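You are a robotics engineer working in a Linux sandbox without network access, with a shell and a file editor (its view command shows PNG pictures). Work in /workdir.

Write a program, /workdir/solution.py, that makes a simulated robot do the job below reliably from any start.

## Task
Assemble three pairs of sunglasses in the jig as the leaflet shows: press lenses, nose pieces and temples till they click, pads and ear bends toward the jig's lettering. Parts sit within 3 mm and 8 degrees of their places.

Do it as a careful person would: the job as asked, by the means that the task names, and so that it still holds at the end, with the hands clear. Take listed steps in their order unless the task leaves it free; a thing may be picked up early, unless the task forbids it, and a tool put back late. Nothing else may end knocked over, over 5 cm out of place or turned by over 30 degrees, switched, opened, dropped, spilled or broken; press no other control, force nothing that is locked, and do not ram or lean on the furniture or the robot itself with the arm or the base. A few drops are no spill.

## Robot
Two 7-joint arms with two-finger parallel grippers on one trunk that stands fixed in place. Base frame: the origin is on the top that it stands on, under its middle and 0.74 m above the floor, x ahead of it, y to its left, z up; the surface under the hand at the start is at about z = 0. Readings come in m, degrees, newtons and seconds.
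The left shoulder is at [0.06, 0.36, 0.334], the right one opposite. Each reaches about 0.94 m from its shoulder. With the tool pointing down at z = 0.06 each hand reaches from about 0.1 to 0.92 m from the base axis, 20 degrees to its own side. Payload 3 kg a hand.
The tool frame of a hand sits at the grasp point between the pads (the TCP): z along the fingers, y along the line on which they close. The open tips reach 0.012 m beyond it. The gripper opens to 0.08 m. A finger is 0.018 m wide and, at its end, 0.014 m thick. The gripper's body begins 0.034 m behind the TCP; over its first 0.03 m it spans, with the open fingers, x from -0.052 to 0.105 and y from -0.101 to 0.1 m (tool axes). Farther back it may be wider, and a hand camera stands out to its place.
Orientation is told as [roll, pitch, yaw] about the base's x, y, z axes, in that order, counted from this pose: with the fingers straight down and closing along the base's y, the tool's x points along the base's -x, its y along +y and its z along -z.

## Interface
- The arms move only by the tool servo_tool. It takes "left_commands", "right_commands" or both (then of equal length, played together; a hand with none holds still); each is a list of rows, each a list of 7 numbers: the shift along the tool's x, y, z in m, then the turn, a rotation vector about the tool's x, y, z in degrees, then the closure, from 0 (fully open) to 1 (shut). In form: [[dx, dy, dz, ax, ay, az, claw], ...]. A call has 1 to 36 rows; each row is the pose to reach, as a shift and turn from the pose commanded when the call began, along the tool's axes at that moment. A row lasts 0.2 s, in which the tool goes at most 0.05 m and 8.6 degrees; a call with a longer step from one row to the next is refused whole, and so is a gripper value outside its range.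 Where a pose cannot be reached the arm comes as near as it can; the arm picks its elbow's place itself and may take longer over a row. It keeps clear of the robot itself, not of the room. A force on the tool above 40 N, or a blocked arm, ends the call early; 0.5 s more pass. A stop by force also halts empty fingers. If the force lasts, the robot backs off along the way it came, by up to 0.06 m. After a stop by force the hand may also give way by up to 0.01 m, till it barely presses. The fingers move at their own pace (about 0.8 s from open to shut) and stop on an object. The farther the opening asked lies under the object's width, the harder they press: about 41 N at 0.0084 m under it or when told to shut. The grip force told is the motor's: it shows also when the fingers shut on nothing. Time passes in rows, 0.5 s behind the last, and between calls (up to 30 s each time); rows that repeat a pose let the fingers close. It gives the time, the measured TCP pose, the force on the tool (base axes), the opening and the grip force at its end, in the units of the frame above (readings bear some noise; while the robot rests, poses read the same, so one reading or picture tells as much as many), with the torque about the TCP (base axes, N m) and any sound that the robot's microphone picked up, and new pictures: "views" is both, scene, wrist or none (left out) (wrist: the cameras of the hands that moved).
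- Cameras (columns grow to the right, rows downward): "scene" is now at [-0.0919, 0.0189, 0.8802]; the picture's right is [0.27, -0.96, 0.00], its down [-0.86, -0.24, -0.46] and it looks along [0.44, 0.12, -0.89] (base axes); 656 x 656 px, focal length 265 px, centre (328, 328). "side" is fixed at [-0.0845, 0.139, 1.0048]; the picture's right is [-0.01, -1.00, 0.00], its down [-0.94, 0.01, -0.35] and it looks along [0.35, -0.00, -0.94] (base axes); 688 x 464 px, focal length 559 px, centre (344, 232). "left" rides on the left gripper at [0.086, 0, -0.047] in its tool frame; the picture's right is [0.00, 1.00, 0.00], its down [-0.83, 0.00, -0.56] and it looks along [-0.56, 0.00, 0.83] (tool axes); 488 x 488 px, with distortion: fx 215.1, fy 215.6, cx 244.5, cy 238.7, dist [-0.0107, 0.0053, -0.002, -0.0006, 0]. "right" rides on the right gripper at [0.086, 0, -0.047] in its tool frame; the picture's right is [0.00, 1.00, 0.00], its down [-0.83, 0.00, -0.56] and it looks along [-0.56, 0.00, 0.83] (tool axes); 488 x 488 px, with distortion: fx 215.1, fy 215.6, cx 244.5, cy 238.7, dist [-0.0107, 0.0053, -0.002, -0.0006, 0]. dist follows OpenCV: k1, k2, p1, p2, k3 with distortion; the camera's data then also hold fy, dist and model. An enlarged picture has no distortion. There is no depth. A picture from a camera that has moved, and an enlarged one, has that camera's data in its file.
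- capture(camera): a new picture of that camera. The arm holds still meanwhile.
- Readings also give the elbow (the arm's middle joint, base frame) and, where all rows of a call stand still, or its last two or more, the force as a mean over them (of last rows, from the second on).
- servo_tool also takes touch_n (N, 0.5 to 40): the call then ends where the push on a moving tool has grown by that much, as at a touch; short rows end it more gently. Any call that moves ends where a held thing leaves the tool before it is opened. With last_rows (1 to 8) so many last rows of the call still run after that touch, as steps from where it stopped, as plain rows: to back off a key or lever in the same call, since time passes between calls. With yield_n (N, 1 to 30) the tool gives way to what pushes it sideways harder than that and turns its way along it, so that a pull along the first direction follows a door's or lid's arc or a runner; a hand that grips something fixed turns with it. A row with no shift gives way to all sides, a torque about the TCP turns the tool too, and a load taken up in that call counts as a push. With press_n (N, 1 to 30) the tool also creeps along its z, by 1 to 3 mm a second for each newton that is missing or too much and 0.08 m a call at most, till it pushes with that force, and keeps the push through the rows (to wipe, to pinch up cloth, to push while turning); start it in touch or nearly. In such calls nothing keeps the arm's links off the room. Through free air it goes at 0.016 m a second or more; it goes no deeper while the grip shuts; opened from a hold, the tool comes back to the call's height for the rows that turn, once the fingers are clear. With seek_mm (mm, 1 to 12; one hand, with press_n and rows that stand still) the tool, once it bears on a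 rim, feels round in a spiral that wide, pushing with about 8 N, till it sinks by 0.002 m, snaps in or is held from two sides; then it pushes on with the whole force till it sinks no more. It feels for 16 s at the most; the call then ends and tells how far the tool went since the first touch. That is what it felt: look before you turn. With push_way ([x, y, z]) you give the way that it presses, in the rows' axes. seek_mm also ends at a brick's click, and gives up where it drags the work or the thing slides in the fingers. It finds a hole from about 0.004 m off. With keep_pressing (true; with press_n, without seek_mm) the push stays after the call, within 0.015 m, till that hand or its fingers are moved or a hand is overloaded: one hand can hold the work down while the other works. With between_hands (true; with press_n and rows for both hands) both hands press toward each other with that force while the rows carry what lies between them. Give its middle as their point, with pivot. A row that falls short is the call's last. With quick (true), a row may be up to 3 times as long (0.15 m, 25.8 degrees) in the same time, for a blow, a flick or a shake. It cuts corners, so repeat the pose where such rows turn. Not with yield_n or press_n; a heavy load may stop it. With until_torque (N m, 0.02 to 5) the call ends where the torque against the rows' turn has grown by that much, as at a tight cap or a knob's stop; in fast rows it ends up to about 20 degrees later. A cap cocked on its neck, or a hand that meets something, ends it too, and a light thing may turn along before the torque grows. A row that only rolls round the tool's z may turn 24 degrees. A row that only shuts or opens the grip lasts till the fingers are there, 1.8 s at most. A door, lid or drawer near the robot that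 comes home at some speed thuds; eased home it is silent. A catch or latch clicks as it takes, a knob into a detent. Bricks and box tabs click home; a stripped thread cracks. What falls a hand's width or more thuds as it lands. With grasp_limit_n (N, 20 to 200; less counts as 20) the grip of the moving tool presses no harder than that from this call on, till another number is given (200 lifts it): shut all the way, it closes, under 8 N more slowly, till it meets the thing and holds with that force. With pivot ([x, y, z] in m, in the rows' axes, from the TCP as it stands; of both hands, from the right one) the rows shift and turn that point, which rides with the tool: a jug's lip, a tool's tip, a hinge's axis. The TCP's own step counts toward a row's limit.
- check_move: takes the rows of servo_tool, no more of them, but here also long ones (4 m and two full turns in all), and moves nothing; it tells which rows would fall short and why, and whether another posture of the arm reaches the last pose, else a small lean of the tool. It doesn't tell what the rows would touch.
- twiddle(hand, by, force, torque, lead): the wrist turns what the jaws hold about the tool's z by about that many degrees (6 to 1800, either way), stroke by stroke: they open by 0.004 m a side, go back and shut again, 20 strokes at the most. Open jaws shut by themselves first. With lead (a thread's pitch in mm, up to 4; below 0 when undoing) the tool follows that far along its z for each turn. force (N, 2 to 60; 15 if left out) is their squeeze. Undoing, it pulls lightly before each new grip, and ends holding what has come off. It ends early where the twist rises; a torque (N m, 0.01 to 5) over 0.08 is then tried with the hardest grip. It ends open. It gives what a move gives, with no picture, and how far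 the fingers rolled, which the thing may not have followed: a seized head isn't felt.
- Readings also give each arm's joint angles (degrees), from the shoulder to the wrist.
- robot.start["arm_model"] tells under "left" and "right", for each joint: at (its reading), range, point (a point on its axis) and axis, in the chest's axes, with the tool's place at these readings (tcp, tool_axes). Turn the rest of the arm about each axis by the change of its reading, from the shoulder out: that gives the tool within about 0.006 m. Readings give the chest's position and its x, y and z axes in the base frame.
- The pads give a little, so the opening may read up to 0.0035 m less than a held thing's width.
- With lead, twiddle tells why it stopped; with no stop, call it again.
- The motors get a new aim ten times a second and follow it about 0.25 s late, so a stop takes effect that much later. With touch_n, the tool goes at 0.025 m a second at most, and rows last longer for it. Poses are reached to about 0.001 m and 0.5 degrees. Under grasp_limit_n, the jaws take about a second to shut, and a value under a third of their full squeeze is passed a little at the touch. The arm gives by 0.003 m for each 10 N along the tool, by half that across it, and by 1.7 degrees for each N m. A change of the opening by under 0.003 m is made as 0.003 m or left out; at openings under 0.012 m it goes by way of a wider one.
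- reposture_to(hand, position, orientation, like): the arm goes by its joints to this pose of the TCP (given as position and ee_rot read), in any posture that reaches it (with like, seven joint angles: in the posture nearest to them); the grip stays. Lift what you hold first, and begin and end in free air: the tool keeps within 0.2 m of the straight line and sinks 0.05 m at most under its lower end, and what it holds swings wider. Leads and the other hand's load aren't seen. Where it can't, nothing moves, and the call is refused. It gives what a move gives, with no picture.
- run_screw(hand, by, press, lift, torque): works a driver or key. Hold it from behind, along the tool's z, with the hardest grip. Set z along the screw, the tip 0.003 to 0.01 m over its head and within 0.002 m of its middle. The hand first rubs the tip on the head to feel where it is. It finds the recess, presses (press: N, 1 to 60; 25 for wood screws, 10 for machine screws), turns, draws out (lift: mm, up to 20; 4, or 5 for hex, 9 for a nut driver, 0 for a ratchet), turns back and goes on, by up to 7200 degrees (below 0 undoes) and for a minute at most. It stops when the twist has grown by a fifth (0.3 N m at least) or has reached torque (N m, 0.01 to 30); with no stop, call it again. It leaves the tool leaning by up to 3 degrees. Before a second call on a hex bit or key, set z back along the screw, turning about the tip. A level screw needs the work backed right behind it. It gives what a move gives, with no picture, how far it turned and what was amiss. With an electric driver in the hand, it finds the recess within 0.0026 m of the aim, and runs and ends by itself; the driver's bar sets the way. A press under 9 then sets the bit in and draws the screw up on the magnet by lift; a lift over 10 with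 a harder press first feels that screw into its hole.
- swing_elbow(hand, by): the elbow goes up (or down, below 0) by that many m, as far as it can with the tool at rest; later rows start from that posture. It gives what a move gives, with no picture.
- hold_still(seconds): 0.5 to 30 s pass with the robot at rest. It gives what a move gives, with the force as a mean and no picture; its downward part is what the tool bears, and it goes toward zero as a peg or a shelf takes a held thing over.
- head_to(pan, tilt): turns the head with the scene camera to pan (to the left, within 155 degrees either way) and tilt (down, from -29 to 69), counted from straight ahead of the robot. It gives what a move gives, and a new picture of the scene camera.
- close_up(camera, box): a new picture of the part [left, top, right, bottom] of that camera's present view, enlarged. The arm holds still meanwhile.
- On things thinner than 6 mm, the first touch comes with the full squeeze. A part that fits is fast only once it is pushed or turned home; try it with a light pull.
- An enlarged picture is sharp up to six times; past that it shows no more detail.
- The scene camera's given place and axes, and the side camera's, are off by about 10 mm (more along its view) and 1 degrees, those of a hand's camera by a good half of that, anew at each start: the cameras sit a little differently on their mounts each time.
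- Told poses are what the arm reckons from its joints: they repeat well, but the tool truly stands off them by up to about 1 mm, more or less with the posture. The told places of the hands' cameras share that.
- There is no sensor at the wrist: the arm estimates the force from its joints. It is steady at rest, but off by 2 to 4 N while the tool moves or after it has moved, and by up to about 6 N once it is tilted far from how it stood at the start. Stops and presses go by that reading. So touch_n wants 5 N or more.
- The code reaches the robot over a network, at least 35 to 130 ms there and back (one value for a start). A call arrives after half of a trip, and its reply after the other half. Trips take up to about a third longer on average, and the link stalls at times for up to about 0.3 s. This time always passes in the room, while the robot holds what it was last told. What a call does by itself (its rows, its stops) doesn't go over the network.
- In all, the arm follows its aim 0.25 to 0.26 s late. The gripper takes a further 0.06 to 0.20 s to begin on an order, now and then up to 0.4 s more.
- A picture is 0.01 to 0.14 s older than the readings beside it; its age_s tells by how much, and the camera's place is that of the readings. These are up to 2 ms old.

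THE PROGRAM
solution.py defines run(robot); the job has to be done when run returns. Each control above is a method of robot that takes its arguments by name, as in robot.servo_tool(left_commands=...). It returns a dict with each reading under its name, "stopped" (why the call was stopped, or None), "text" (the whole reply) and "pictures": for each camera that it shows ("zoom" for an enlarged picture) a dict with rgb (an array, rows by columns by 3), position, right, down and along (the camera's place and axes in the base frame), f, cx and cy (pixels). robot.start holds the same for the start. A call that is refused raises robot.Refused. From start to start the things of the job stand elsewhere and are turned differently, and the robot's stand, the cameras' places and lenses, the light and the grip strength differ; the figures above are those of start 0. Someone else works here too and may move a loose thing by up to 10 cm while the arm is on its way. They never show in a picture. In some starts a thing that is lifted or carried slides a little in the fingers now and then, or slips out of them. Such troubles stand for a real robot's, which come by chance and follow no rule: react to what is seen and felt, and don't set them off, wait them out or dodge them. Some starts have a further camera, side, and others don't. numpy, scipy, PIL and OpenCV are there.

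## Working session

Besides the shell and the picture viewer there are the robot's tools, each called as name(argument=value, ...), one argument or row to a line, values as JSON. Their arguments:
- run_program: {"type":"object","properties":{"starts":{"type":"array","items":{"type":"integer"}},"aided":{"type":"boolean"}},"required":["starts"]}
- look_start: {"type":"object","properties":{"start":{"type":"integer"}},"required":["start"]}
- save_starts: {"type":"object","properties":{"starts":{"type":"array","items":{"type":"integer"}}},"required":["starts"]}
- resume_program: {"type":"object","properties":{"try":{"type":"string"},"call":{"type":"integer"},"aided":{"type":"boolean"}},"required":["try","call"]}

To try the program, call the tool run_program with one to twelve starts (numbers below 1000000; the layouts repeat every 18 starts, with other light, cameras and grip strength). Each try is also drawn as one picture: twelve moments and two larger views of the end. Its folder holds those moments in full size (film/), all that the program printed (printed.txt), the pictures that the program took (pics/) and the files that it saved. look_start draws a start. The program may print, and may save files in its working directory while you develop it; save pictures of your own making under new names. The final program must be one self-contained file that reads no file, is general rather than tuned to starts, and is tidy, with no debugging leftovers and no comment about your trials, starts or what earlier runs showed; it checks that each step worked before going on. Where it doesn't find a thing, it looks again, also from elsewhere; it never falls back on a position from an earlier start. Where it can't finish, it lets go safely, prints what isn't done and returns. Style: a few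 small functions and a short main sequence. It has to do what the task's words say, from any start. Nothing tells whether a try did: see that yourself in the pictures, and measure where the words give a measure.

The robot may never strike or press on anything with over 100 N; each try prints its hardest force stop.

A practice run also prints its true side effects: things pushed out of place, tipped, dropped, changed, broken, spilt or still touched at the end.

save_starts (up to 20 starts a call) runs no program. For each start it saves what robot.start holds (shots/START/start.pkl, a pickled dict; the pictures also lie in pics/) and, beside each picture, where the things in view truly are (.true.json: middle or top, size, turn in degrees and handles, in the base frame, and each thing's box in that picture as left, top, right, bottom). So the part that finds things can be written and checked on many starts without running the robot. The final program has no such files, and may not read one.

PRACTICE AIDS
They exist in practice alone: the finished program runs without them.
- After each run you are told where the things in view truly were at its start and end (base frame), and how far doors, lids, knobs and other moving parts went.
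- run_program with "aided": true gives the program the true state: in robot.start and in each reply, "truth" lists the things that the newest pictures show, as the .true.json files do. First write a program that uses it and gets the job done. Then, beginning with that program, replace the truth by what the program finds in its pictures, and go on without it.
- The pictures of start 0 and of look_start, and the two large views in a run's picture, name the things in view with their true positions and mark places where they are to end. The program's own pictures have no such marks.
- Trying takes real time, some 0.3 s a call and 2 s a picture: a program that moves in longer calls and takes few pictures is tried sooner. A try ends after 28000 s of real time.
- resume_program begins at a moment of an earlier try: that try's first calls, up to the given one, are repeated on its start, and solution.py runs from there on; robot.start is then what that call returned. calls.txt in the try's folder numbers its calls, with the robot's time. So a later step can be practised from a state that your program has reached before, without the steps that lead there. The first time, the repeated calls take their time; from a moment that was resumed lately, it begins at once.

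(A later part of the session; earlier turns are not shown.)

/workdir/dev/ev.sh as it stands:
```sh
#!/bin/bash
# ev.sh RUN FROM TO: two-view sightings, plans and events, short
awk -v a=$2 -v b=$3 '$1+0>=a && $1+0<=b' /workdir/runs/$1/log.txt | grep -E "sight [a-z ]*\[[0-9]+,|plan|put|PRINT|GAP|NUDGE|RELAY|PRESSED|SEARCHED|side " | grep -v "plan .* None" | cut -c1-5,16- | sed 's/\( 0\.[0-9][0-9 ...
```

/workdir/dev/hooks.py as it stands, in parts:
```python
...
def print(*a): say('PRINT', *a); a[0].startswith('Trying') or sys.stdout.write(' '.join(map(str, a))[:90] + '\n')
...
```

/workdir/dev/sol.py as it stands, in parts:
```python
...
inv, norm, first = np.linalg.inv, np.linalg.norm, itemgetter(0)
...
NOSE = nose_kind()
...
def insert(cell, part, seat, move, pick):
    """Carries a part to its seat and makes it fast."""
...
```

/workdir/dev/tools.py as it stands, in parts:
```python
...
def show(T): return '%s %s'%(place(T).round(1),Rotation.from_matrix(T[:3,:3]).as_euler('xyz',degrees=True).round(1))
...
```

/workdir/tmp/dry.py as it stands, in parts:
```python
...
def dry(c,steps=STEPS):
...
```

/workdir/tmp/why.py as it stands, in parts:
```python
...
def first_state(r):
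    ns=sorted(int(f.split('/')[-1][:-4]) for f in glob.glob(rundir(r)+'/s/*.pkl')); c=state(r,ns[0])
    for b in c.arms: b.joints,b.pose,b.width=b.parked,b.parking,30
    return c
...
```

```bash
cd /workdir && cat tmp/dry.py; bash dev/ev.sh 037_start67 0 900 | grep -E "N |NUDGE|nose" | head -40
```

```text
import sys; sys.path.insert(0,'/workdir/dev'); sys.path.insert(0,'/workdir/tmp')
from tools import *
from why import first_state
R={}
for d in sorted(glob.glob('runs/02[45]_*')+glob.glob('runs/030_*')):
    if glob.glob(d+'/s/*.pkl'): R[int(d.split('start')[1])%18]=d.split('/')[1]
out=[]
def go(c,stop):
    if c.arm and stop.arm is not c.arm: c.arm.joints,c.arm.pose,c.arm.aim=c.arm.parked,c.arm.parking,c.arm.parking
    c.arm=stop.arm
    if not find_route(c.room(stop.arm),stop.joints): out.append('NOROUTE'); stop.arm.failures.append(stop.pose); raise Mishap('no way')
    a=stop.arm; a.joints,a.pose,a.aim=stop.joints,stop.hover,stop.hover
    if a.held: a.held.pose=a.pose@inv(a.grip.pose)
Cell.go=go; Cell.park=lambda c,a:None; Cell.search=lambda *a:None
def jaws(a,w,**k): a.width=w
Arm.jaws=jaws; Arm.rise=lambda *a:None
def lower(a,g): a.pose=a.aim=g; return 0
Arm.lower=lower
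def glide(a,g,*b,**k): a.pose=a.aim=g; out.append('NUDGE')
Arm.glide=glide; Arm.press=lambda a:True
sol.measure=lambda *a:None
def take(c,p,k):
    c.go(k.stop); a=c.arm; a.held,a.grip,a.width=p,k.grip,k.grip.width; p.pose=a.pose@inv(k.grip.pose)
    out.append('%s%s%.1f'%(a.name[0].upper(),'r' if k.grip.rough else '',k.grip.cost))
sol.take=take
def set_on(c,way,gap):
    c.go(way.stop); c.arm.held.pose=way.goal; c.arm.snapped=True
    if gap==8: 
        p=c.arm.held; out.append('aside:%s->%s'%(p.kind.name,p.middle().round().astype(int)[:2]))
        p.pose=min(p.kind.rests,key=lambda r:angle(r[2,:3],p.pose[2,:3])) if False else p.pose
    return way.stop
sol.set_on=set_on
def let_go(a,stop): a.held=None
sol.let_go=let_go
def hand_over(c,second):
    g,t=meeting(c,second); p=c.arm.held; c.go(g); c.arm.held=None; c.arm.joints=c.arm.parked; c.arm=t.arm; a=t.arm
    a.held,a.grip,a.width,a.joints,a.pose=p,second,second.width,t.joints,t.pose; out.append('RELAY')
sol.hand_over=hand_over
def make_fast(c,p,seat): p.pose,p.seat=seat_pose(c,seat),seat
sol.make_fast=make_fast
_w=sol.work_on
def work_on(c,seat):
    if out.count('NUDGE')+sum(o[0]=='[' for o in out)>5: raise KeyboardInterrupt
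    t=time.time(); out.append('| '+seat.kind.name.replace(' ','_'))
    try: _w(c,seat)
    finally:
        if time.time()-t>8: out.append('(%.0fs)'%(time.time()-t))
sol.work_on=work_on
sol.print=lambda s: out.append('['+s[14:60]+']')
def dry(c,steps=STEPS):
    out.clear(); T0=time.time()
    for p in c.parts:
        p.may_have_tumbled=False
        if not p.stands() and not p.seat: gap=c.heights(p.cloud()).min(); p.pose=shift(z=-max(gap,-15)*(gap<2.5))@p.pose
    try:
        sol.check_fronts=lambda c:None; miss=c.missing(); sol.STEPS=[[s for s in seats if s.kind not in miss] for seats in steps]; assemble(c)
    except (Mishap,KeyboardInterrupt) as m: out.append('STOPPED '+str(m))
    import re
    return '%.0fs '%(time.time()-T0)+re.sub(r'\| \w+ [LR][012]\.\d (?=\||$)','',' '.join(out)+' ')
if __name__=='__main__':
    for L in map(int,sys.argv[1:]):
        c=first_state(R[L]); print(L,R[L],dry(c),flush=True)
 81 sight N [23, 24] 0.45 [-161 -197 4 ][0 0 75]  tilt 0
 90 sight N [27, 28] 0.00 [58 -169 16][3 0 -80]  tilt 21
 102 sight N [31, 32] 0.32 [-85 -50 19][-16 -24 29]  tilt 21
 108 sight N [34, 35] 0.48 [128 -136 4][1 0 -75]  tilt 21
 309 sight N [77, 78] 0.49 [-85 -50 16][-9 -17 28]  tilt 21
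 309 plan N right cost 0 open 30 pick [-95 -56 25][-3 -9 9]
 324 GAP N -0.0
 428 ASIDE NUDGE
 568 ASIDE NUDGE
 668 sight N [141, 142] 0.52 [-161 -198 4][0 0 75]  tilt 0
 668 plan N right cost 0 open 30 pick [-162 -207 13][0 0 57]
 683 GAP N 1.2
 692 sight N [146, 147] 0.51 [-64 0 24][0 0 -1]  tilt 0
 705 PRESSED N True
 710 sight N [148, 149] 0.53 [-167 -253 4][-0 0 90]  tilt 0
 710 plan N right cost 0 open 30 pick [-169 -262 13][-0 0 108]
 725 GAP N 1.1
 733 sight N [153, 154] 0.53 [7 -0 25 ][0 -0 1]  tilt 0
 747 PRESSED N True
 751 sight N [155, 156] 0.48 [129 -136 4][1 -0 -76]  tilt 0
 751 plan N right cost 3 open 31 rough pick [131 -130 13][0 -0 -10]
 764 GAP N -0.3
 772 sight N [159, 160] 0.48 [-161 -181 4][0 0 -1]  tilt 0
 772 plan N right cost 0 open 30 pick [-169 -180 13][0 0 16]
 787 GAP N 1.5
 797 sight N [164, 165] 0.45 [80 -0 24][1 0 -0]  tilt 0
 810 PRESSED N True
```

```bash
cd /workdir && cat > tmp/u9.py <<'E'
import sys; sys.path.insert(0,'/workdir/tmp')
from dry import *
c=first_state('025_start31')
for p in c.parts:
    if p.kind is NOSE: print(show(inv(c.jig)@p.pose),p.merit)
c=first_state('037_start67')
for p in c.parts:
    if p.kind is NOSE: print(show(inv(c.jig)@p.pose),p.merit)
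print(dry(c))
E
timeout 550 python tmp/u9.py
```

```text
[-162.5 -198.6   -0. ] [ 4.4  8.1 75.9] 0.587922110754082
[ 169.9 -217.5    7.7] [ 88.2  16.5 179.7] 0.38873473339447645
[-89.4 -50.    6.3] [ 5.4  2.2 31.9] 0.5278354179536636
[-163.2 -198.4   -0.5] [ 3.6  7.4 75. ] 0.5236170520452141
[-85.  -50.8  20.4] [-16.9 -24.5  29.5] 0.3189363137900381
[ 128.9 -136.8    4.1] [  1.1   0.1 -75.9] 0.47908416290308836
26s | red_front L0.0 aside:cream front->[160 -42] | cream_front R0.0 aside:nose piece->[200  79] | nose_piece Rr3.4 aside:nose piece->[200  39] 
```

run_program(
  starts=[77,83,85,86,88,89,91,95,96,99,100,103],
  aided=true,
)

```text
start 77: the program ran to its end; ended at 1576 s after 855 calls; force stops 1, the hardest at 40 N; side effects: none; picture: runs/039_start77/film.png
truly, at the start (base frame, m): black sunglass front middle [0.123, -0.06, 0.006], turned -94.0 degrees; red sunglass front middle [0.241, -0.028, 0.023], turned -153.0 degrees; cream sunglass front middle [0.364, 0.159, 0.024], turned -164.0 degrees; square green lens middle [0.24, -0.246, 0.024], turned -84.0 degrees; black click-in temple middle [0.335, 0.273, 0.078], turned 180.0 degrees; square green lens middle [0.238, -0.339, 0.016], turned -87.0 degrees; black click-in temple middle [0.295, 0.273, 0.078], turned 180.0 degrees; nose piece middle [0.275, -0.445, 0.005], turned 23.0 degrees; round brown lens middle [0.387, -0.24, 0.024], turned -90.0 degrees; red click-in temple middle [0.255, 0.273, 0.078], turned 180.0 degrees; round brown lens middle [0.387, -0.305, 0.024], turned -89.0 degrees; red click-in temple middle [0.215, 0.273, 0.078], turned 180.0 degrees; nose piece middle [0.359, -0.486, 0.005], turned -6.0 degrees; oval blue lens middle [0.314,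 -0.243, 0.024], turned -90.0 degrees; cream click-in temple middle [0.415, 0.273, 0.078], turned 180.0 degrees; oval blue lens middle [0.315, -0.312, 0.024], turned -90.0 degrees
truly, at the end (base frame, m): black sunglass front middle [0.387, -0.08, 0.019], turned -90.0 degrees; red sunglass front middle [0.315, -0.08, 0.019], turned -90.0 degrees; cream sunglass front middle [0.243, -0.08, 0.019], turned -90.0 degrees; square green lens middle [0.387, -0.113, 0.016], turned -90.0 degrees; black click-in temple middle [0.335, 0.273, 0.078], turned 180.0 degrees; square green lens middle [0.243, -0.341, 0.025], turned -112.0 degrees; black click-in temple middle [0.295, 0.273, 0.078], turned 180.0 degrees; nose piece middle [0.275, -0.445, 0.005], turned 23.0 degrees; round brown lens middle [0.315, -0.047, 0.016], turned -152.0 degrees; red click-in temple middle [0.255, 0.273, 0.078], turned 180.0 degrees; round brown lens middle [0.315, -0.113, 0.016], turned -127.0 degrees; red click-in temple middle [0.215, 0.273, 0.078], turned 180.0 degrees; nose piece middle [0.359, -0.486, 0.005], turned -6.0 degrees; oval blue lens middle [0.243, -0.047, 0.016], turned -90.0 degrees; cream click-in temple middle [0.415, 0.273, 0.078], turned 180.0 degrees; oval blue lens middle [0.243, -0.113, 0.016], turned -92.0 degrees
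Stopped: gave up on a green lens.
Not done: green lens of the black pair, nose piece of the cream pair, nose piece of the re

start 83: the program ran to its end; ended at 2442 s after 1298 calls; force stops 0; side effects: none; picture: runs/039_start83/film.png
truly, at the start (base frame, m): black sunglass front middle [0.431, 0.078, 0.012], turned -180.0 degrees; red sunglass front middle [0.215, 0.016, 0.013], turned -163.0 degrees; cream sunglass front middle [0.245, 0.176, 0.011], turned 67.0 degrees; square green lens middle [0.293, -0.19, 0.024], turned -90.0 degrees; black click-in temple middle [0.385, 0.323, 0.078], turned -180.0 degrees; square green lens middle [0.299, -0.269, 0.024], turned -85.0 degrees; black click-in temple middle [0.345, 0.323, 0.078], turned -180.0 degrees; nose piece middle [0.404, -0.11, 0.013], turned -73.0 degrees; round brown lens middle [0.428, -0.192, 0.024], turned -90.0 degrees; red click-in temple middle [0.305, 0.323, 0.078], turned -180.0 degrees; round brown lens middle [0.438, -0.268, 0.024], turned -88.0 degrees; red click-in temple middle [0.265, 0.323, 0.078], turned -180.0 degrees; nose piece middle [0.285, -0.425, 0.005], turned 70.0 degrees; oval blue lens middle [0.365, -0.19, 0.024], turned -90.0 degrees; cream click-in temple middle [0.465, 0.323, 0.078], turned -180.0 degrees; oval blue lens middle [0.355, -0.27, 0.022], turned -77.0 degrees
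truly, at the end (base frame, m): black sunglass front middle [0.437, -0.03, 0.019], turned -90.0 degrees; red sunglass front middle [0.365, -0.03, 0.019], turned -90.0 degrees; cream sunglass front middle [0.293, -0.03, 0.019], turned -90.0 degrees; square green lens middle [0.437, 0.003, 0.016], turned -90.0 degrees; black click-in temple middle [0.431, 0.037, 0.091], turned -91.0 degrees; square green lens middle [0.437, -0.063, 0.016], turned -91.0 degrees; black click-in temple middle [0.43, -0.096, 0.091], turned -91.0 degrees; nose piece middle [0.368, -0.03, 0.024], turned -91.0 degrees; round brown lens middle [0.365, -0.063, 0.016], turned -95.0 degrees; red click-in temple middle [0.359, 0.036, 0.091], turned -91.0 degrees; round brown lens middle [0.365, 0.003, 0.016], turned -89.0 degrees; red click-in temple middle [0.359, -0.097, 0.091], turned -90.0 degrees; nose piece middle [0.296, -0.03, 0.024], turned -91.0 degrees; oval blue lens middle [0.293, -0.063, 0.016], turned -90.0 degrees; cream click-in temple middle [0.286, 0.037, 0.091], turned -90.0 degrees; oval blue lens middle [0.293, 0.003, 0.016], turned 91.0 degrees
All three pairs are assembled.

start 85: the program ran to its end; ended at 1684 s after 914 calls; force stops 0; side effects: none; picture: runs/039_start85/film.png
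truly, at the start (base frame, m): black sunglass front middle [0.169, 0.586, 0.006], turned -131.0 degrees; red sunglass front middle [0.203, 0.203, 0.011], turned -25.0 degrees; cream sunglass front middle [0.362, 0.198, 0.023], turned -118.0 degrees; square green lens middle [0.293, 0.06, 0.024], turned -90.0 degrees; black click-in temple middle [0.385, 0.573, 0.078], turned 180.0 degrees; square green lens middle [0.292, -0.039, 0.018], turned -92.0 degrees; black click-in temple middle [0.345, 0.573, 0.078], turned 180.0 degrees; nose piece middle [0.275, 0.166, 0.017], turned -64.0 degrees; round brown lens middle [0.437, 0.06, 0.024], turned -90.0 degrees; red click-in temple middle [0.305, 0.573, 0.078], turned 180.0 degrees; round brown lens middle [0.43, -0.013, 0.024], turned -88.0 degrees; red click-in temple middle [0.265, 0.573, 0.078], turned 180.0 degrees; nose piece middle [0.202, 0.016, 0.005], turned -15.0 degrees; oval blue lens middle [0.368, 0.053, 0.024], turned -86.0 degrees; cream click-in temple middle [0.465, 0.573, 0.078], turned 180.0 degrees; oval blue lens middle [0.366, -0.018, 0.024], turned -82.0 degrees
truly, at the end (base frame, m): black sunglass front middle [0.437, 0.22, 0.019], turned -90.0 degrees; red sunglass front middle [0.365, 0.22, 0.019], turned -90.0 degrees; cream sunglass front middle [0.293, 0.22, 0.019], turned -90.0 degrees; square green lens middle [0.437, 0.187, 0.016], turned -90.0 degrees; black click-in temple middle [0.431, 0.286, 0.091], turned -89.0 degrees; square green lens middle [0.437, 0.253, 0.016], turned -89.0 degrees; black click-in temple middle [0.431, 0.153, 0.091], turned -90.0 degrees; nose piece middle [0.368, 0.22, 0.024], turned -91.0 degrees; round brown lens middle [0.365, 0.253, 0.016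], turned -111.0 degrees; red click-in temple middle [0.359, 0.286, 0.091], turned -90.0 degrees; round brown lens middle [0.365, 0.187, 0.016], turned -153.0 degrees; red click-in temple middle [0.358, 0.153, 0.091], turned -90.0 degrees; nose piece middle [0.296, 0.22, 0.024], turned -93.0 degrees; oval blue lens middle [0.293, 0.187, 0.016], turned -90.0 degrees; cream click-in temple middle [0.287, 0.286, 0.091], turned -89.0 degrees; oval blue lens middle [0.293, 0.253, 0.016], turned -90.0 degrees
All three pairs are assembled.

start 86: the program ran to its end; ended at 1591 s after 874 calls; force stops 0; side effects: none; picture: runs/039_start86/film.png
truly, at the start (base frame, m): black sunglass front middle [0.433, -0.018, 0.019], turned 105.0 degrees; red sunglass front middle [0.2, 0.215, 0.009], turned 160.0 degrees; cream sunglass front middle [0.301, 0.077, 0.024], turned 37.0 degrees; square green lens middle [0.296, -0.147, 0.024], turned -93.0 degrees; black click-in temple middle [0.385, 0.373, 0.078], turned -180.0 degrees; square green lens middle [0.295, -0.215, 0.024], turned -96.0 degrees; black click-in temple middle [0.345, 0.373, 0.078], turned -180.0 degrees; nose piece middle [0.309, 0.03, 0.018], turned -163.0 degrees; round brown lens middle [0.437, -0.14, 0.024], turned -90.0 degrees; red click-in temple middle [0.305, 0.373, 0.078], turned -180.0 degrees; round brown lens middle [0.437, -0.212, 0.024], turned -90.0 degrees; red click-in temple middle [0.265, 0.373, 0.078], turned -180.0 degrees; nose piece middle [0.247, -0.335, 0.005], turned 128.0 degrees; oval blue lens middle [0.364, -0.144, 0.024], turned -93.0 degrees; cream click-in temple middle [0.465, 0.373, 0.078], turned -180.0 degrees; oval blue lens middle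 [0.366, -0.219, 0.024], turned -84.0 degrees
truly, at the end (base frame, m): black sunglass front middle [0.437, 0.02, 0.019], turned -90.0 degrees; red sunglass front middle [0.365, 0.02, 0.019], turned -90.0 degrees; cream sunglass front middle [0.293, 0.02, 0.019], turned -90.0 degrees; square green lens middle [0.437, -0.013, 0.016], turned -91.0 degrees; black click-in temple middle [0.431, 0.087, 0.091], turned -91.0 degrees; square green lens middle [0.437, 0.053, 0.016], turned -90.0 degrees; black click-in temple middle [0.43, -0.046, 0.091], turned -91.0 degrees; nose piece middle [0.44, 0.02, 0.024], turned -89.0 degrees; round brown lens middle [0.365, 0.053, 0.016], turned -154.0 degrees; red click-in temple middle [0.359, 0.087, 0.091], turned -91.0 degrees; round brown lens middle [0.365, -0.013, 0.016], turned -139.0 degrees; red click-in temple middle [0.358, -0.046, 0.091], turned -91.0 degrees; nose piece middle [0.296, 0.02, 0.024], turned -90.0 degrees; oval blue lens middle [0.293, -0.013, 0.016], turned -90.0 degrees; cream click-in temple middle [0.287, 0.086, 0.091], turned -90.0 degrees; oval blue lens middle [0.293, 0.053, 0.016], turned -89.0 degrees
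All three pairs are assembled.

start 88: the program ran to its end; ended at 1816 s after 1011 calls; force stops 0; side effects: none; picture: runs/039_start88/film.png
truly, at the start (base frame, m): black sunglass front middle [0.332, -0.044, 0.022], turned 141.0 degrees; red sunglass front middle [0.43, 0.212, 0.024], turned -161.0 degrees; cream sunglass front middle [0.476, 0.063, 0.017], turned -53.0 degrees; square green lens middle [0.293, -0.19, 0.024], turned -90.0 degrees; black click-in temple middle [0.385, 0.323, 0.078], turned -180.0 degrees; square green lens middle [0.289, -0.267, 0.024], turned -87.0 degrees; black click-in temple middle [0.345, 0.323, 0.078], turned -180.0 degrees; nose piece middle [0.265, -0.344, 0.011], turned -91.0 degrees; round brown lens middle [0.428, -0.186, 0.024], turned -85.0 degrees; red click-in temple middle [0.305, 0.323, 0.078], turned -180.0 degrees; round brown lens middle [0.437, -0.262, 0.024], turned -90.0 degrees; red click-in temple middle [0.265, 0.323, 0.078], turned -180.0 degrees; nose piece middle [0.569, -0.282, 0.005], turned -135.0 degrees; oval blue lens middle [0.365, -0.19, 0.024], turned -90.0 degrees; cream click-in temple middle [0.465, 0.323, 0.078], turned -180.0 degrees; oval blue lens middle [0.374, -0.253, 0.023], turned -75.0 degrees
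truly, at the end (base frame, m): black sunglass front middle [0.437, -0.03, 0.019], turned -90.0 degrees; red sunglass front middle [0.365, -0.03, 0.019], turned -90.0 degrees; cream sunglass front middle [0.293, -0.03, 0.019], turned -90.0 degrees; square green lens middle [0.437, -0.063, 0.016], turned -90.0 degrees; black click-in temple middle [0.431, 0.037, 0.091], turned -89.0 degrees; square green lens middle [0.437, 0.003, 0.016], turned -90.0 degrees; black click-in temple middle [0.431, -0.096, 0.091], turned -90.0 degrees; nose piece middle [0.296, -0.03, 0.024], turned -90.0 degrees; round brown lens middle [0.365, -0.063, 0.016], turned -86.0 degrees; red click-in temple middle [0.359, 0.036, 0.091], turned -89.0 degrees; round brown lens middle [0.365, 0.003, 0.016], turned -151.0 degrees; red click-in temple middle [0.359, -0.097, 0.091], turned -89.0 degrees; nose piece middle [0.44, -0.03, 0.024], turned -91.0 degrees; oval blue lens middle [0.293, -0.063, 0.016], turned -90.0 degrees; cream click-in temple middle [0.286, 0.037, 0.091], turned -90.0 degrees; oval blue lens middle [0.293, 0.003, 0.016], turned 90.0 degrees
All three pairs are assembled.

start 89: the program ran to its end; ended at 1856 s after 994 calls; force stops 2, the hardest at 42 N; side effects: none; picture: runs/039_start89/film.png
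truly, at the start (base frame, m): black sunglass front middle [0.233, -0.089, 0.014], turned 3.0 degrees; red sunglass front middle [0.375, 0.114, 0.024], turned 160.0 degrees; cream sunglass front middle [0.273, 0.362, 0.006], turned -179.0 degrees; square green lens middle [0.293, -0.24, 0.024], turned -90.0 degrees; black click-in temple middle [0.385, 0.273, 0.078], turned 180.0 degrees; square green lens middle [0.291, -0.325, 0.023], turned -89.0 degrees; black click-in temple middle [0.345, 0.273, 0.078], turned 180.0 degrees; nose piece middle [0.362, -0.104, 0.018], turned 82.0 degrees; round brown lens middle [0.437, -0.24, 0.024], turned -90.0 degrees; red click-in temple middle [0.305, 0.273, 0.078], turned 180.0 degrees; round brown lens middle [0.43, -0.308, 0.024], turned -90.0 degrees; red click-in temple middle [0.265, 0.273, 0.078], turned 180.0 degrees; nose piece middle [0.506, -0.22, 0.005], turned -19.0 degrees; oval blue lens middle [0.362, -0.237, 0.024], turned -91.0 degrees; cream click-in temple middle [0.465, 0.273, 0.078], turned 180.0 degrees; oval blue lens middle [0.364, -0.308, 0.024], turned -93.0 degrees
truly, at the end (base frame, m): black sunglass front middle [0.437, -0.08, 0.019], turned -90.0 degrees; red sunglass front middle [0.365, -0.08, 0.019], turned -90.0 degrees; cream sunglass front middle [0.293, -0.08, 0.019], turned -90.0 degrees; square green lens middle [0.437, -0.113, 0.016], turned -91.0 degrees; black click-in temple middle [0.431, -0.013, 0.091], turned -90.0 degrees; square green lens middle [0.437, -0.047, 0.016], turned 90.0 degrees; black click-in temple middle [0.431, -0.146, 0.091], turned -89.0 degrees; nose piece middle [0.296, -0.079, 0.024], turned -92.0 degrees; round brown lens middle [0.365, -0.047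, 0.016], turned -169.0 degrees; red click-in temple middle [0.358, -0.014, 0.091], turned -89.0 degrees; round brown lens middle [0.365, -0.113, 0.016], turned -85.0 degrees; red click-in temple middle [0.359, -0.147, 0.091], turned -90.0 degrees; nose piece middle [0.44, -0.08, 0.024], turned -88.0 degrees; oval blue lens middle [0.293, -0.047, 0.016], turned -91.0 degrees; cream click-in temple middle [0.286, -0.013, 0.091], turned -90.0 degrees; oval blue lens middle [0.293, -0.113, 0.016], turned -90.0 degrees
All three pairs are assembled.

start 91: the program ran to its end; ended at 1691 s after 883 calls; force stops 2, the hardest at 40 N; side effects: none; picture: runs/039_start91/film.png
truly, at the start (base frame, m): black sunglass front middle [0.397, 0.026, 0.022], turned -68.0 degrees; red sunglass front middle [0.205, 0.12, 0.006], turned 100.0 degrees; cream sunglass front middle [0.225, 0.375, 0.009], turned -94.0 degrees; square green lens middle [0.301, -0.147, 0.024], turned -92.0 degrees; black click-in temple middle [0.385, 0.373, 0.078], turned -180.0 degrees; square green lens middle [0.292, -0.225, 0.023], turned -88.0 degrees; black click-in temple middle [0.345, 0.373, 0.078], turned -180.0 degrees; nose piece middle [0.199, -0.21, 0.005], turned -112.0 degrees; round brown lens middle [0.437, -0.14, 0.024], turned -90.0 degrees; red click-in temple middle [0.305, 0.373, 0.078], turned -180.0 degrees; round brown lens middle [0.427, -0.207, 0.024], turned -97.0 degrees; red click-in temple middle [0.265, 0.373, 0.078], turned -180.0 degrees; nose piece middle [0.499, -0.336, 0.005], turned 30.0 degrees; oval blue lens middle [0.365, -0.14, 0.024], turned -90.0 degrees; cream click-in temple middle [0.465, 0.373, 0.078], turned -180.0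 degrees; oval blue lens middle [0.363, -0.21, 0.024], turned -83.0 degrees
truly, at the end (base frame, m): black sunglass front middle [0.437, 0.02, 0.019], turned -90.0 degrees; red sunglass front middle [0.365, 0.02, 0.019], turned -90.0 degrees; cream sunglass front middle [0.293, 0.02, 0.019], turned -90.0 degrees; square green lens middle [0.437, -0.013, 0.016], turned -90.0 degrees; black click-in temple middle [0.43, 0.086, 0.091], turned -90.0 degrees; square green lens middle [0.437, 0.053, 0.016], turned 90.0 degrees; black click-in temple middle [0.43, -0.047, 0.091], turned -90.0 degrees; nose piece middle [0.368, 0.02, 0.024], turned -90.0 degrees; round brown lens middle [0.365, 0.053, 0.016], turned -133.0 degrees; red click-in temple middle [0.359, 0.087, 0.091], turned -90.0 degrees; round brown lens middle [0.365, -0.013, 0.016], turned -100.0 degrees; red click-in temple middle [0.358, -0.046, 0.091], turned -91.0 degrees; nose piece middle [0.295, 0.02, 0.024], turned -90.0 degrees; oval blue lens middle [0.293, 0.053, 0.016], turned -89.0 degrees; cream click-in temple middle [0.286, 0.086, 0.091], turned -90.0 degrees; oval blue lens middle [0.293, -0.013, 0.016], turned -91.0 degrees
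All three pairs are assembled.

start 95: the program ran to its end; ended at 1643 s after 874 calls; force stops 1, the hardest at 40 N; side effects: none; picture: runs/039_start95/film.png
truly, at the start (base frame, m): black sunglass front middle [0.123, -0.06, 0.006], turned -93.0 degrees; red sunglass front middle [0.241, -0.028, 0.023], turned -153.0 degrees; cream sunglass front middle [0.364, 0.159, 0.024], turned -164.0 degrees; square green lens middle [0.24, -0.246, 0.024], turned -84.0 degrees; black click-in temple middle [0.335, 0.273, 0.078], turned -180.0 degrees; square green lens middle [0.238, -0.339, 0.016], turned -87.0 degrees; black click-in temple middle [0.295, 0.273, 0.078], turned -180.0 degrees; nose piece middle [0.275, -0.445, 0.005], turned 23.0 degrees; round brown lens middle [0.387, -0.24, 0.024], turned -90.0 degrees; red click-in temple middle [0.255, 0.273, 0.078], turned -180.0 degrees; round brown lens middle [0.387, -0.305, 0.024], turned -89.0 degrees; red click-in temple middle [0.215, 0.273, 0.078], turned -180.0 degrees; nose piece middle [0.359, -0.486, 0.005], turned -6.0 degrees; oval blue lens middle [0.314, -0.243, 0.024], turned -90.0 degrees; cream click-in temple middle [0.415, 0.273, 0.078], turned -180.0 degrees; oval blue lens middle [0.315, -0.312, 0.024], turned -90.0 degrees
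truly, at the end (base frame, m): black sunglass front middle [0.387, -0.08, 0.019], turned -90.0 degrees; red sunglass front middle [0.315, -0.08, 0.019], turned -90.0 degrees; cream sunglass front middle [0.243, -0.08, 0.019], turned -90.0 degrees; square green lens middle [0.387, -0.113, 0.016], turned -90.0 degrees; black click-in temple middle [0.381, -0.013, 0.091], turned -90.0 degrees; square green lens middle [0.387, -0.047, 0.016], turned 90.0 degrees; black click-in temple middle [0.381, -0.146, 0.091], turned -90.0 degrees; nose piece middle [0.246, -0.08, 0.024], turned -91.0 degrees; round brown lens middle [0.315, -0.047, 0.016], turned -130.0 degrees; red click-in temple middle [0.309, -0.013, 0.091], turned -90.0 degrees; round brown lens middle [0.315, -0.113, 0.016], turned -133.0 degrees; red click-in temple middle [0.308, -0.146, 0.091], turned -90.0 degrees; nose piece middle [0.318, -0.08, 0.024], turned -90.0 degrees; oval blue lens middle [0.243, -0.047, 0.016], turned -92.0 degrees; cream click-in temple middle [0.237, -0.014, 0.091], turned -90.0 degrees; oval blue lens middle [0.243, -0.113, 0.016], turned -91.0 degrees
All three pairs are assembled.

start 96: the program ran to its end; ended at 2117 s after 1142 calls; force stops 3, the hardest at 40 N; side effects: none; picture: runs/039_start96/film.png
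truly, at the start (base frame, m): black sunglass front middle [0.165, 0.566, 0.006], turned -94.0 degrees; red sunglass front middle [0.359, 0.328, 0.024], turned -47.0 degrees; cream sunglass front middle [0.323, 0.147, 0.019], turned -33.0 degrees; square green lens middle [0.239, 0.015, 0.024], turned -86.0 degrees; black click-in temple middle [0.335, 0.523, 0.078], turned 180.0 degrees; square green lens middle [0.245, -0.053, 0.024], turned -92.0 degrees; black click-in temple middle [0.295, 0.523, 0.078], turned 180.0 degrees; nose piece middle [0.493, -0.152, 0.005], turned 148.0 degrees; round brown lens middle [0.387, 0.01, 0.024], turned -90.0 degrees; red click-in temple middle [0.255, 0.523, 0.078], turned 180.0 degrees; round brown lens middle [0.387, -0.062, 0.024], turned -90.0 degrees; red click-in temple middle [0.215, 0.523, 0.078], turned 180.0 degrees; nose piece middle [0.183, 0.141, 0.007], turned 66.0 degrees; oval blue lens middle [0.315, 0.01, 0.024], turned -90.0 degrees; cream click-in temple middle [0.415, 0.523, 0.078], turned 180.0 degrees; oval blue lens middle [0.315, -0.062, 0.024], turned -90.0 degrees
truly, at the end (base frame, m): black sunglass front middle [0.387, 0.17, 0.019], turned -90.0 degrees; red sunglass front middle [0.315, 0.17, 0.019], turned -90.0 degrees; cream sunglass front middle [0.243, 0.17, 0.019], turned -90.0 degrees; square green lens middle [0.387, 0.203, 0.016], turned -91.0 degrees; black click-in temple middle [0.381, 0.237, 0.091], turned -90.0 degrees; square green lens middle [0.387, 0.137, 0.016], turned -90.0 degrees; black click-in temple middle [0.381, 0.104, 0.091], turned -90.0 degrees; nose piece middle [0.246, 0.17, 0.024], turned -90.0 degrees; round brown lens middle [0.315, 0.137, 0.016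], turned -166.0 degrees; red click-in temple middle [0.309, 0.237, 0.091], turned -89.0 degrees; round brown lens middle [0.315, 0.203, 0.016], turned -113.0 degrees; red click-in temple middle [0.309, 0.104, 0.091], turned -90.0 degrees; nose piece middle [0.318, 0.17, 0.024], turned -92.0 degrees; oval blue lens middle [0.243, 0.203, 0.016], turned -91.0 degrees; cream click-in temple middle [0.237, 0.237, 0.091], turned -91.0 degrees; oval blue lens middle [0.243, 0.137, 0.016], turned -89.0 degrees
All three pairs are assembled.

start 99: the program ran to its end; ended at 2167 s after 1172 calls; force stops 1, the hardest at 40 N; side effects: none; picture: runs/039_start99/film.png
truly, at the start (base frame, m): black sunglass front middle [0.146, -0.106, 0.006], turned 58.0 degrees; red sunglass front middle [0.199, 0.149, 0.015], turned -113.0 degrees; cream sunglass front middle [0.342, 0.013, 0.022], turned 123.0 degrees; square green lens middle [0.249, -0.237, 0.024], turned -88.0 degrees; black click-in temple middle [0.335, 0.273, 0.078], turned 180.0 degrees; square green lens middle [0.241, -0.329, 0.02], turned -89.0 degrees; black click-in temple middle [0.295, 0.273, 0.078], turned 180.0 degrees; nose piece middle [0.265, -0.171, 0.013], turned 45.0 degrees; round brown lens middle [0.378, -0.246, 0.024], turned -98.0 degrees; red click-in temple middle [0.255, 0.273, 0.078], turned 180.0 degrees; round brown lens middle [0.387, -0.312, 0.024], turned -90.0 degrees; red click-in temple middle [0.215, 0.273, 0.078], turned 180.0 degrees; nose piece middle [0.438, -0.214, 0.005], turned 70.0 degrees; oval blue lens middle [0.311, -0.247, 0.024], turned -90.0 degrees; cream click-in temple middle [0.415, 0.273, 0.078], turned 180.0 degrees; oval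 blue lens middle [0.312, -0.321, 0.024], turned -87.0 degrees
truly, at the end (base frame, m): black sunglass front middle [0.387, -0.08, 0.019], turned -90.0 degrees; red sunglass front middle [0.315, -0.08, 0.019], turned -90.0 degrees; cream sunglass front middle [0.243, -0.08, 0.019], turned -90.0 degrees; square green lens middle [0.387, -0.113, 0.016], turned -90.0 degrees; black click-in temple middle [0.381, -0.013, 0.091], turned -91.0 degrees; square green lens middle [0.387, -0.047, 0.016], turned 90.0 degrees; black click-in temple middle [0.381, -0.146, 0.091], turned -90.0 degrees; nose piece middle [0.246, -0.08, 0.024], turned -90.0 degrees; round brown lens middle [0.315, -0.113, 0.016], turned -124.0 degrees; red click-in temple middle [0.309, -0.013, 0.091], turned -91.0 degrees; round brown lens middle [0.315, -0.047, 0.016], turned -98.0 degrees; red click-in temple middle [0.308, -0.146, 0.091], turned -91.0 degrees; nose piece middle [0.318, -0.08, 0.024], turned -89.0 degrees; oval blue lens middle [0.243, -0.047, 0.016], turned -91.0 degrees; cream click-in temple middle [0.237, -0.014, 0.091], turned -89.0 degrees; oval blue lens middle [0.243, -0.113, 0.016], turned -91.0 degrees
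All three pairs are assembled.

start 100: the program ran to its end; ended at 2090 s after 1075 calls; force stops 2, the hardest at 40 N; side effects: none; picture: runs/039_start100/film.png
truly, at the start (base frame, m): black sunglass front middle [0.127, 0.637, 0.006], turned -107.0 degrees; red sunglass front middle [0.256, 0.236, 0.023], turned -39.0 degrees; cream sunglass front middle [0.251, 0.438, 0.024], turned -100.0 degrees; square green lens middle [0.247, 0.119, 0.024], turned -91.0 degrees; black click-in temple middle [0.335, 0.623, 0.078], turned 180.0 degrees; square green lens middle [0.243, 0.038, 0.024], turned -90.0 degrees; black click-in temple middle [0.295, 0.623, 0.078], turned 180.0 degrees; nose piece middle [0.326, -0.107, 0.005], turned 104.0 degrees; round brown lens middle [0.387, 0.11, 0.024], turned -90.0 degrees; red click-in temple middle [0.255, 0.623, 0.078], turned 180.0 degrees; round brown lens middle [0.387, 0.044, 0.024], turned -92.0 degrees; red click-in temple middle [0.215, 0.623, 0.078], turned 180.0 degrees; nose piece middle [0.393, 0.245, 0.018], turned -150.0 degrees; oval blue lens middle [0.315, 0.11, 0.024], turned -90.0 degrees; cream click-in temple middle [0.415, 0.623, 0.078], turned 180.0 degrees; oval blue lens middle [0.315, 0.038, 0.024], turned -90.0 degrees
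truly, at the end (base frame, m): black sunglass front middle [0.387, 0.27, 0.019], turned -90.0 degrees; red sunglass front middle [0.315, 0.27, 0.019], turned -90.0 degrees; cream sunglass front middle [0.243, 0.27, 0.019], turned -90.0 degrees; square green lens middle [0.387, 0.303, 0.016], turned -90.0 degrees; black click-in temple middle [0.38, 0.336, 0.091], turned -89.0 degrees; square green lens middle [0.387, 0.237, 0.016], turned -90.0 degrees; black click-in temple middle [0.38, 0.203, 0.091], turned -91.0 degrees; nose piece middle [0.245, 0.27, 0.024], turned -89.0 degrees; round brown lens middle [0.315, 0.303, 0.016], turned -149.0 degrees; red click-in temple middle [0.309, 0.336, 0.091], turned -90.0 degrees; round brown lens middle [0.315, 0.237, 0.016], turned -113.0 degrees; red click-in temple middle [0.308, 0.203, 0.091], turned -90.0 degrees; nose piece middle [0.39, 0.27, 0.024], turned -90.0 degrees; oval blue lens middle [0.243, 0.303, 0.016], turned -90.0 degrees; cream click-in temple middle [0.236, 0.336, 0.091], turned -90.0 degrees; oval blue lens middle [0.243, 0.237, 0.016], turned -89.0 degrees
All three pairs are assembled.

start 103: the program ran to its end; ended at 3800 s after 2316 calls; force stops 0; side effects: none; picture: runs/039_start103/film.png
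truly, at the start (base frame, m): black sunglass front middle [0.169, 0.586, 0.006], turned -131.0 degrees; red sunglass front middle [0.203, 0.203, 0.011], turned -25.0 degrees; cream sunglass front middle [0.362, 0.198, 0.023], turned -118.0 degrees; square green lens middle [0.293, 0.06, 0.024], turned -90.0 degrees; black click-in temple middle [0.385, 0.573, 0.078], turned 180.0 degrees; square green lens middle [0.292, -0.039, 0.018], turned -92.0 degrees; black click-in temple middle [0.345, 0.573, 0.078], turned 180.0 degrees; nose piece middle [0.275, 0.166, 0.017], turned -64.0 degrees; round brown lens middle [0.437, 0.06, 0.024], turned -90.0 degrees; red click-in temple middle [0.305, 0.573, 0.078], turned 180.0 degrees; round brown lens middle [0.43, -0.013, 0.024], turned -88.0 degrees; red click-in temple middle [0.265, 0.573, 0.078], turned 180.0 degrees; nose piece middle [0.202, 0.016, 0.005], turned -15.0 degrees; oval blue lens middle [0.368, 0.053, 0.024], turned -86.0 degrees; cream click-in temple middle [0.465, 0.573, 0.078], turned 180.0 degrees; oval blue lens middle [0.366, -0.018, 0.024], turned -82.0 degrees
truly, at the end (base frame, m): black sunglass front middle [0.437, 0.22, 0.019], turned -90.0 degrees; red sunglass front middle [0.365, 0.22, 0.019], turned -90.0 degrees; cream sunglass front middle [0.293, 0.22, 0.019], turned -90.0 degrees; square green lens middle [0.437, 0.187, 0.016], turned -90.0 degrees; black click-in temple middle [0.431, 0.287, 0.091], turned -90.0 degrees; square green lens middle [0.437, 0.253, 0.016], turned -90.0 degrees; black click-in temple middle [0.431, 0.154, 0.091], turned -91.0 degrees; nose piece middle [0.367, 0.22, 0.024], turned -94.0 degrees; round brown lens middle [0.365, 0.253, 0.016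], turned -87.0 degrees; red click-in temple middle [0.305, 0.573, 0.078], turned 180.0 degrees; round brown lens middle [0.365, 0.187, 0.016], turned -145.0 degrees; red click-in temple middle [0.265, 0.573, 0.078], turned 180.0 degrees; nose piece middle [0.296, 0.22, 0.024], turned -92.0 degrees; oval blue lens middle [0.293, 0.187, 0.016], turned -88.0 degrees; cream click-in temple middle [0.287, 0.287, 0.091], turned -90.0 degrees; oval blue lens middle [0.293, 0.253, 0.016], turned -90.0 degrees
Stopped: gave up on a red temple.
Not done: red temple of the red pair, red temple of the red pair
```

```bash
cd /workdir; bash dev/ev.sh 039_start77 380 900 | cut -c1-100 | head -60
```

```text
 386 PRESSED brown lens True
 391 sight green lens [91, 92] 0.63 [-75 -165 23][-0 0 5]  tilt 0
 391 plan green lens left cost 0 open 50 pick [-75 -165 35][-0 -0 -84]
 399  goal [72 -33 15][0 0 0]
 405 GAP green lens 4.5
 422 PRESSED green lens True
 427 sight green lens [96, 97] 0.51 [-77 -259 15][24 -2 1]  tilt 24
 427 plan green lens left cost 10 open 48 rough pick [-76 -252 28][0 35 80]
 450 the left arm found no way.
 456 sight green lens [98, 99] 0.54 [-76 -260 15][23 -3 1]  tilt 24
 456 plan green lens left cost 9 open 49 rough pick [-75 -252 28][0 -24 -109]
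 467 the fingers missed a green lens.
 473 sight green lens [101, 102] 0.06 [-64 -256 12][41 -76 115]  tilt 90
 473 a green lens is no longer where it was.
 515 sight green lens [114, 115, 114, 115] 0.56 [71 -33 15][2 -1 -0]  tilt 0
 523 sight green lens [116, 117, 116, 117] 0.49 [71 -32 15 ][0 1 -0 ]  tilt 0
 528 sight green lens [118, 119, 118, 119] 0.48 [71 -32 15][0 -1 0]  tilt 0
 587 SEARCHED missing ['green lens']
 615 sight green lens [150, 151, 150, 151] 0.49 [71 -32 15][-0 0 -0]  tilt 0
 665 SEARCHED missing ['green lens']
 665 a green lens was not found.
 694 sight green lens [178, 179, 178, 179] 0.55 [71 -32 15][-0 -0 0]  tilt 0
 701 sight green lens [180, 181, 180, 181] 0.53 [71 -32 15 ][0 -0 0]  tilt 0
 773 SEARCHED missing ['green lens']
 773 a green lens was not found.
 807 sight green lens [214, 215, 214, 215] 0.50 [71 -32 15][-0 0 -0]  tilt 0
 852 SEARCHED missing ['green lens']
 852 a green lens was not found.
 853 PRINT Stopped: gave up on a green lens.
 853 PRINT Not done: green lens of the black pair, N of the cream pair, nose piece of the red pair, 
```

```bash
cd /workdir && grep -E "RACK|PRINT|WORK .* temple|SEARCHED" runs/039_start103/log.txt | cut -c1-150 | head -50
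```

```text
  64   115   16 RACK [('red', 0.28), ('red', 0.18), ('bla', 0.3), ('bla', 0.34), ('cre', 0.31), ('cre', 0.3)]
 154   309  118 SEARCHED missing []
 180   362  126 PRINT Trying again: the fingers missed a black front.
 211   422  134 PRINT Trying again: the fingers missed a black front.
 258   506  143 PRINT Trying again: a black front does not go down.
 785  1469  273 WORK cream temple cream (-64, -66.5, 25.4)
 817  1525  276 WORK cream temple cream (-64, 66.5, 25.4)
 842  1569  278 WORK red temple red (8, -66.5, 25.4)
 849  1579  279 PRINT Trying again: a red temple is no longer where it was.
 859  1593  280 RACK [('cre', 0.31), ('cre', 0.3), ('nos', 0.52), ('blu', 0.83), ('blu', 0.7), ('gre', 0.68), ('gre', 0.57), ('bro', 0.61), ('bro', 0.
 859  1593  280 SEARCHED missing []
 859  1593  280 WORK red temple red (8, -66.5, 25.4)
 865  1603  281 PRINT Trying again: a red temple is no longer where it was.
 875  1618  282 RACK [('cre', 0.31), ('cre', 0.3), ('nos', 0.52), ('blu', 0.83), ('blu', 0.7), ('gre', 0.68), ('gre', 0.57), ('bro', 0.61), ('bro', 0.
 875  1618  282 SEARCHED missing []
 875  1618  282 WORK red temple red (8, -66.5, 25.4)
 881  1628  283 PRINT Trying again: a red temple is no longer where it was.
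 891  1643  284 RACK [('cre', 0.31), ('cre', 0.3), ('nos', 0.52), ('blu', 0.83), ('blu', 0.7), ('gre', 0.68), ('gre', 0.57), ('bro', 0.61), ('bro', 0.
 891  1643  284 SEARCHED missing []
 891  1643  284 WORK red temple red (8, 66.5, 25.4)
 898  1654  285 PRINT Trying again: a red temple is no longer where it was.
 908  1668  287 RACK [('cre', 0.31), ('cre', 0.3), ('nos', 0.52), ('blu', 0.83), ('blu', 0.7), ('gre', 0.68), ('gre', 0.57), ('bro', 0.61), ('bro', 0.
 908  1668  287 SEARCHED missing []
 908  1668  287 WORK red temple red (8, 66.5, 25.4)
 914  1678  287 PRINT Trying again: a red temple is no longer where it was.
 924  1693  289 RACK [('cre', 0.31), ('cre', 0.3), ('nos', 0.52), ('blu', 0.83), ('blu', 0.7), ('gre', 0.68), ('gre', 0.57), ('bro', 0.61), ('bro', 0.
 924  1693  289 SEARCHED missing []
 924  1693  289 WORK red temple red (8, 66.5, 25.4)
 930  1703  290 PRINT Trying again: a red temple is no longer where it was.
 940  1718  291 RACK [('cre', 0.31), ('cre', 0.3), ('nos', 0.52), ('blu', 0.83), ('blu', 0.7), ('gre', 0.68), ('gre', 0.57), ('bro', 0.61), ('bro', 0.
 940  1718  291 SEARCHED missing []
 940  1718  291 WORK black temple black (80, -66.5, 25.4)
 967  1765  293 WORK black temple black (80, 66.5, 25.4)
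 996  1813  296 WORK red temple red (8, -66.5, 25.4)
1004  1824  296 PRINT Trying again: a red temple is no longer where it was.
1014  1838  298 RACK [('cre', 0.31), ('cre', 0.3), ('nos', 0.52), ('blu', 0.83), ('blu', 0.7), ('gre', 0.68), ('gre', 0.57), ('bro', 0.61), ('bro', 0.
1014  1838  298 SEARCHED missing []
1014  1838  298 WORK red temple red (8, -66.5, 25.4)
1020  1848  299 PRINT Trying again: a red temple is no longer where it was.
1030  1863  300 RACK [('cre', 0.31), ('cre', 0.3), ('nos', 0.52), ('blu', 0.83), ('blu', 0.7), ('gre', 0.68), ('gre', 0.57), ('bro', 0.61), ('bro', 0.
1030  1863  300 SEARCHED missing []
1050  1890  301 WORK red temple red (8, 66.5, 25.4)
1056  1899  302 PRINT Trying again: a red temple is no longer where it was.
1066  1914  303 RACK [('cre', 0.31), ('cre', 0.3), ('nos', 0.52), ('blu', 0.83), ('blu', 0.7), ('gre', 0.68), ('gre', 0.57), ('bro', 0.61), ('bro', 0.
1066  1914  303 SEARCHED missing []
1066  1914  303 WORK red temple red (8, 66.5, 25.4)
1072  1924  304 PRINT Trying again: a red temple is no longer where it was.
1082  1939  305 RACK [('cre', 0.31), ('cre', 0.3), ('nos', 0.52), ('blu', 0.83), ('blu', 0.7), ('gre', 0.68), ('gre', 0.57), ('bro', 0.61), ('bro', 0.
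1082  1939  305 SEARCHED missing []
1102  1966  307 WORK red temple red (8, -66.5, 25.4)
```

```bash
cd /workdir && awk '$1+0>=842 && $1+0<=882' runs/039_start103/log.txt | grep -v "  \. " | cut -c1-190; cat tmp/v.py; python tmp/v.py 039_start103 $(awk '$1+0>=842 && $1+0<=866 && $4=="pic"{print $5}' runs/039_start103/log.txt)
```

```text
 842  1569  278 DONE cream temple [-64.   66.5  25.4][ 0.  0. -0.]
 842  1569  278 WORK red temple red (8, -66.5, 25.4)
 842  1569  278  plan red temple left cost 0.5 open 22 pick [-101.1  343.4  119.4][  0.3 -17.1  90.4]
 849  1579  279    pic 166 l
 849  1579  279   fit red temple [166] [-96.7 335.5  12.7][  0.4  -2.9 -90.2] d [-0.4  4.9  0.2  0.7  0.1 -0.7] sup 0.93
 849  1579  279 PRINT Trying again: a red temple is no longer where it was.
 855  1587  279    pic 167 l
 859  1593  279    pic 168 l
 859  1593  279   fit cream temple [167, 168] [-101.2  334.7   12.6][ -0.1  -2.8 -89.3] d [ 0.3 -1.2  0.1 -0.1  0.2  0.7] sup 0.46
 859  1593  280   fit cream temple [167, 168] [-61.4 334.4  12.6][ -0.3  -3.1 -89.1] d [ 0.6 -1.4  0.1 -0.3 -0.1  0.9] sup 0.41
 859  1593  280   fit cream temple [167, 168] [-21.7 334.9  12.6][ -0.2  -3.  -89.9] d [ 0.1 -1.7  0.1 -0.2 -0.   0.1] sup 0.74
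 859  1593  280   fit cream temple [167, 168] [ 19.  335.1  12.7][  0.4  -3.1 -91.3] d [-0.1 -1.   0.2  0.3 -0.1 -1.3] sup 0.72
 859  1593  280   fit cream temple [167, 168] [ 60.4 336.   12.4][ -0.7  -5.4 -89.6] d [-1.   0.4 -0.  -0.6 -2.4  0.4] sup 0.06
 859  1593  280   fit cream temple [167, 168] [100.2 334.8  12.6][ -0.1  -2.6 -89.9] d [ 0.2  0.2  0.1 -0.1  0.4  0.1] sup 0.03
 859  1593  280 RACK [('cre', 0.31), ('cre', 0.3), ('nos', 0.52), ('blu', 0.83), ('blu', 0.7), ('gre', 0.68), ('gre', 0.57), ('bro', 0.61), ('bro', 0.41), ('red', 0.39), ('cre', 0.55), ('nos
 859  1593  280 SEARCHED missing []
 859  1593  280 WORK red temple red (8, -66.5, 25.4)
 859  1593  281  plan red temple left cost 0.5 open 22 pick [-101.   342.8  119.5][  0.1 -17.2  90.6]
 865  1603  281    pic 169 l
 865  1603  281   fit red temple [169] [-96.7 335.5  12.5][  0.3  -2.7 -90. ] d [-0.7  4.5 -0.1  0.4  0.  -0.6] sup 0.92
 865  1603  281 PRINT Trying again: a red temple is no longer where it was.
 871  1612  281    pic 170 l
 875  1618  281    pic 171 l
 875  1618  281   fit cream temple [170, 171] [-101.1  334.6   12.5][  0.   -2.7 -89.6] d [ 0.4 -1.1  0.   0.   0.3  0.4] sup 0.53
 875  1618  282   fit cream temple [170, 171] [-61.3 334.5  12.7][ -0.2  -3.  -89.4] d [ 0.5 -1.3  0.2 -0.2  0.   0.6] sup 0.47
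 875  1618  282   fit cream temple [170, 171] [-21.8 335.   12.6][ -0.2  -2.9 -89.9] d [-0.  -1.8  0.1 -0.2  0.1  0.1] sup 0.64
 875  1618  282   fit cream temple [170, 171] [ 19.  334.8  12.7][  0.5  -3.1 -91.4] d [ 0.2 -1.   0.2  0.4 -0.1 -1.4] sup 0.61
 875  1618  282   fit cream temple [170, 171] [ 60.2 335.5  12.4][ -0.5  -4.6 -89.9] d [-0.5  0.2 -0.  -0.5 -1.6  0. ] sup 0.06
 875  1618  282   fit cream temple [170, 171] [100.3 334.9  12.8][ -0.1  -2.5 -89.9] d [ 0.1  0.3  0.3 -0.1  0.5  0.1] sup 0.06
 875  1618  282 RACK [('cre', 0.31), ('cre', 0.3), ('nos', 0.52), ('blu', 0.83), ('blu', 0.7), ('gre', 0.68), ('gre', 0.57), ('bro', 0.61), ('bro', 0.41), ('red', 0.39), ('cre', 0.55), ('nos
 875  1618  282 SEARCHED missing []
 875  1618  282 WORK red temple red (8, -66.5, 25.4)
 875  1618  283  plan red temple left cost 0.5 open 22 pick [-101.2  342.6  119.4][ -0.  -17.3  90.4]
 881  1628  283    pic 172 l
 881  1628  283   fit red temple [172] [-96.4 335.6  12.5][  0.5  -2.5 -90.2] d [-0.9  4.7 -0.   0.4  0.2 -0.7] sup 0.93
 881  1628  283 PRINT Trying again: a red temple is no longer where it was.
import sys; sys.path.insert(0,'/workdir/dev')
from tools import *
r=sys.argv[1]; ids=list(map(int,sys.argv[2:])); sc=1 if len(ids)<=6 else .7
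mont([annotated(r,i,sc) for i in ids],min(len(ids),3 if len(ids)<=6 else 4),labels=ids)
```

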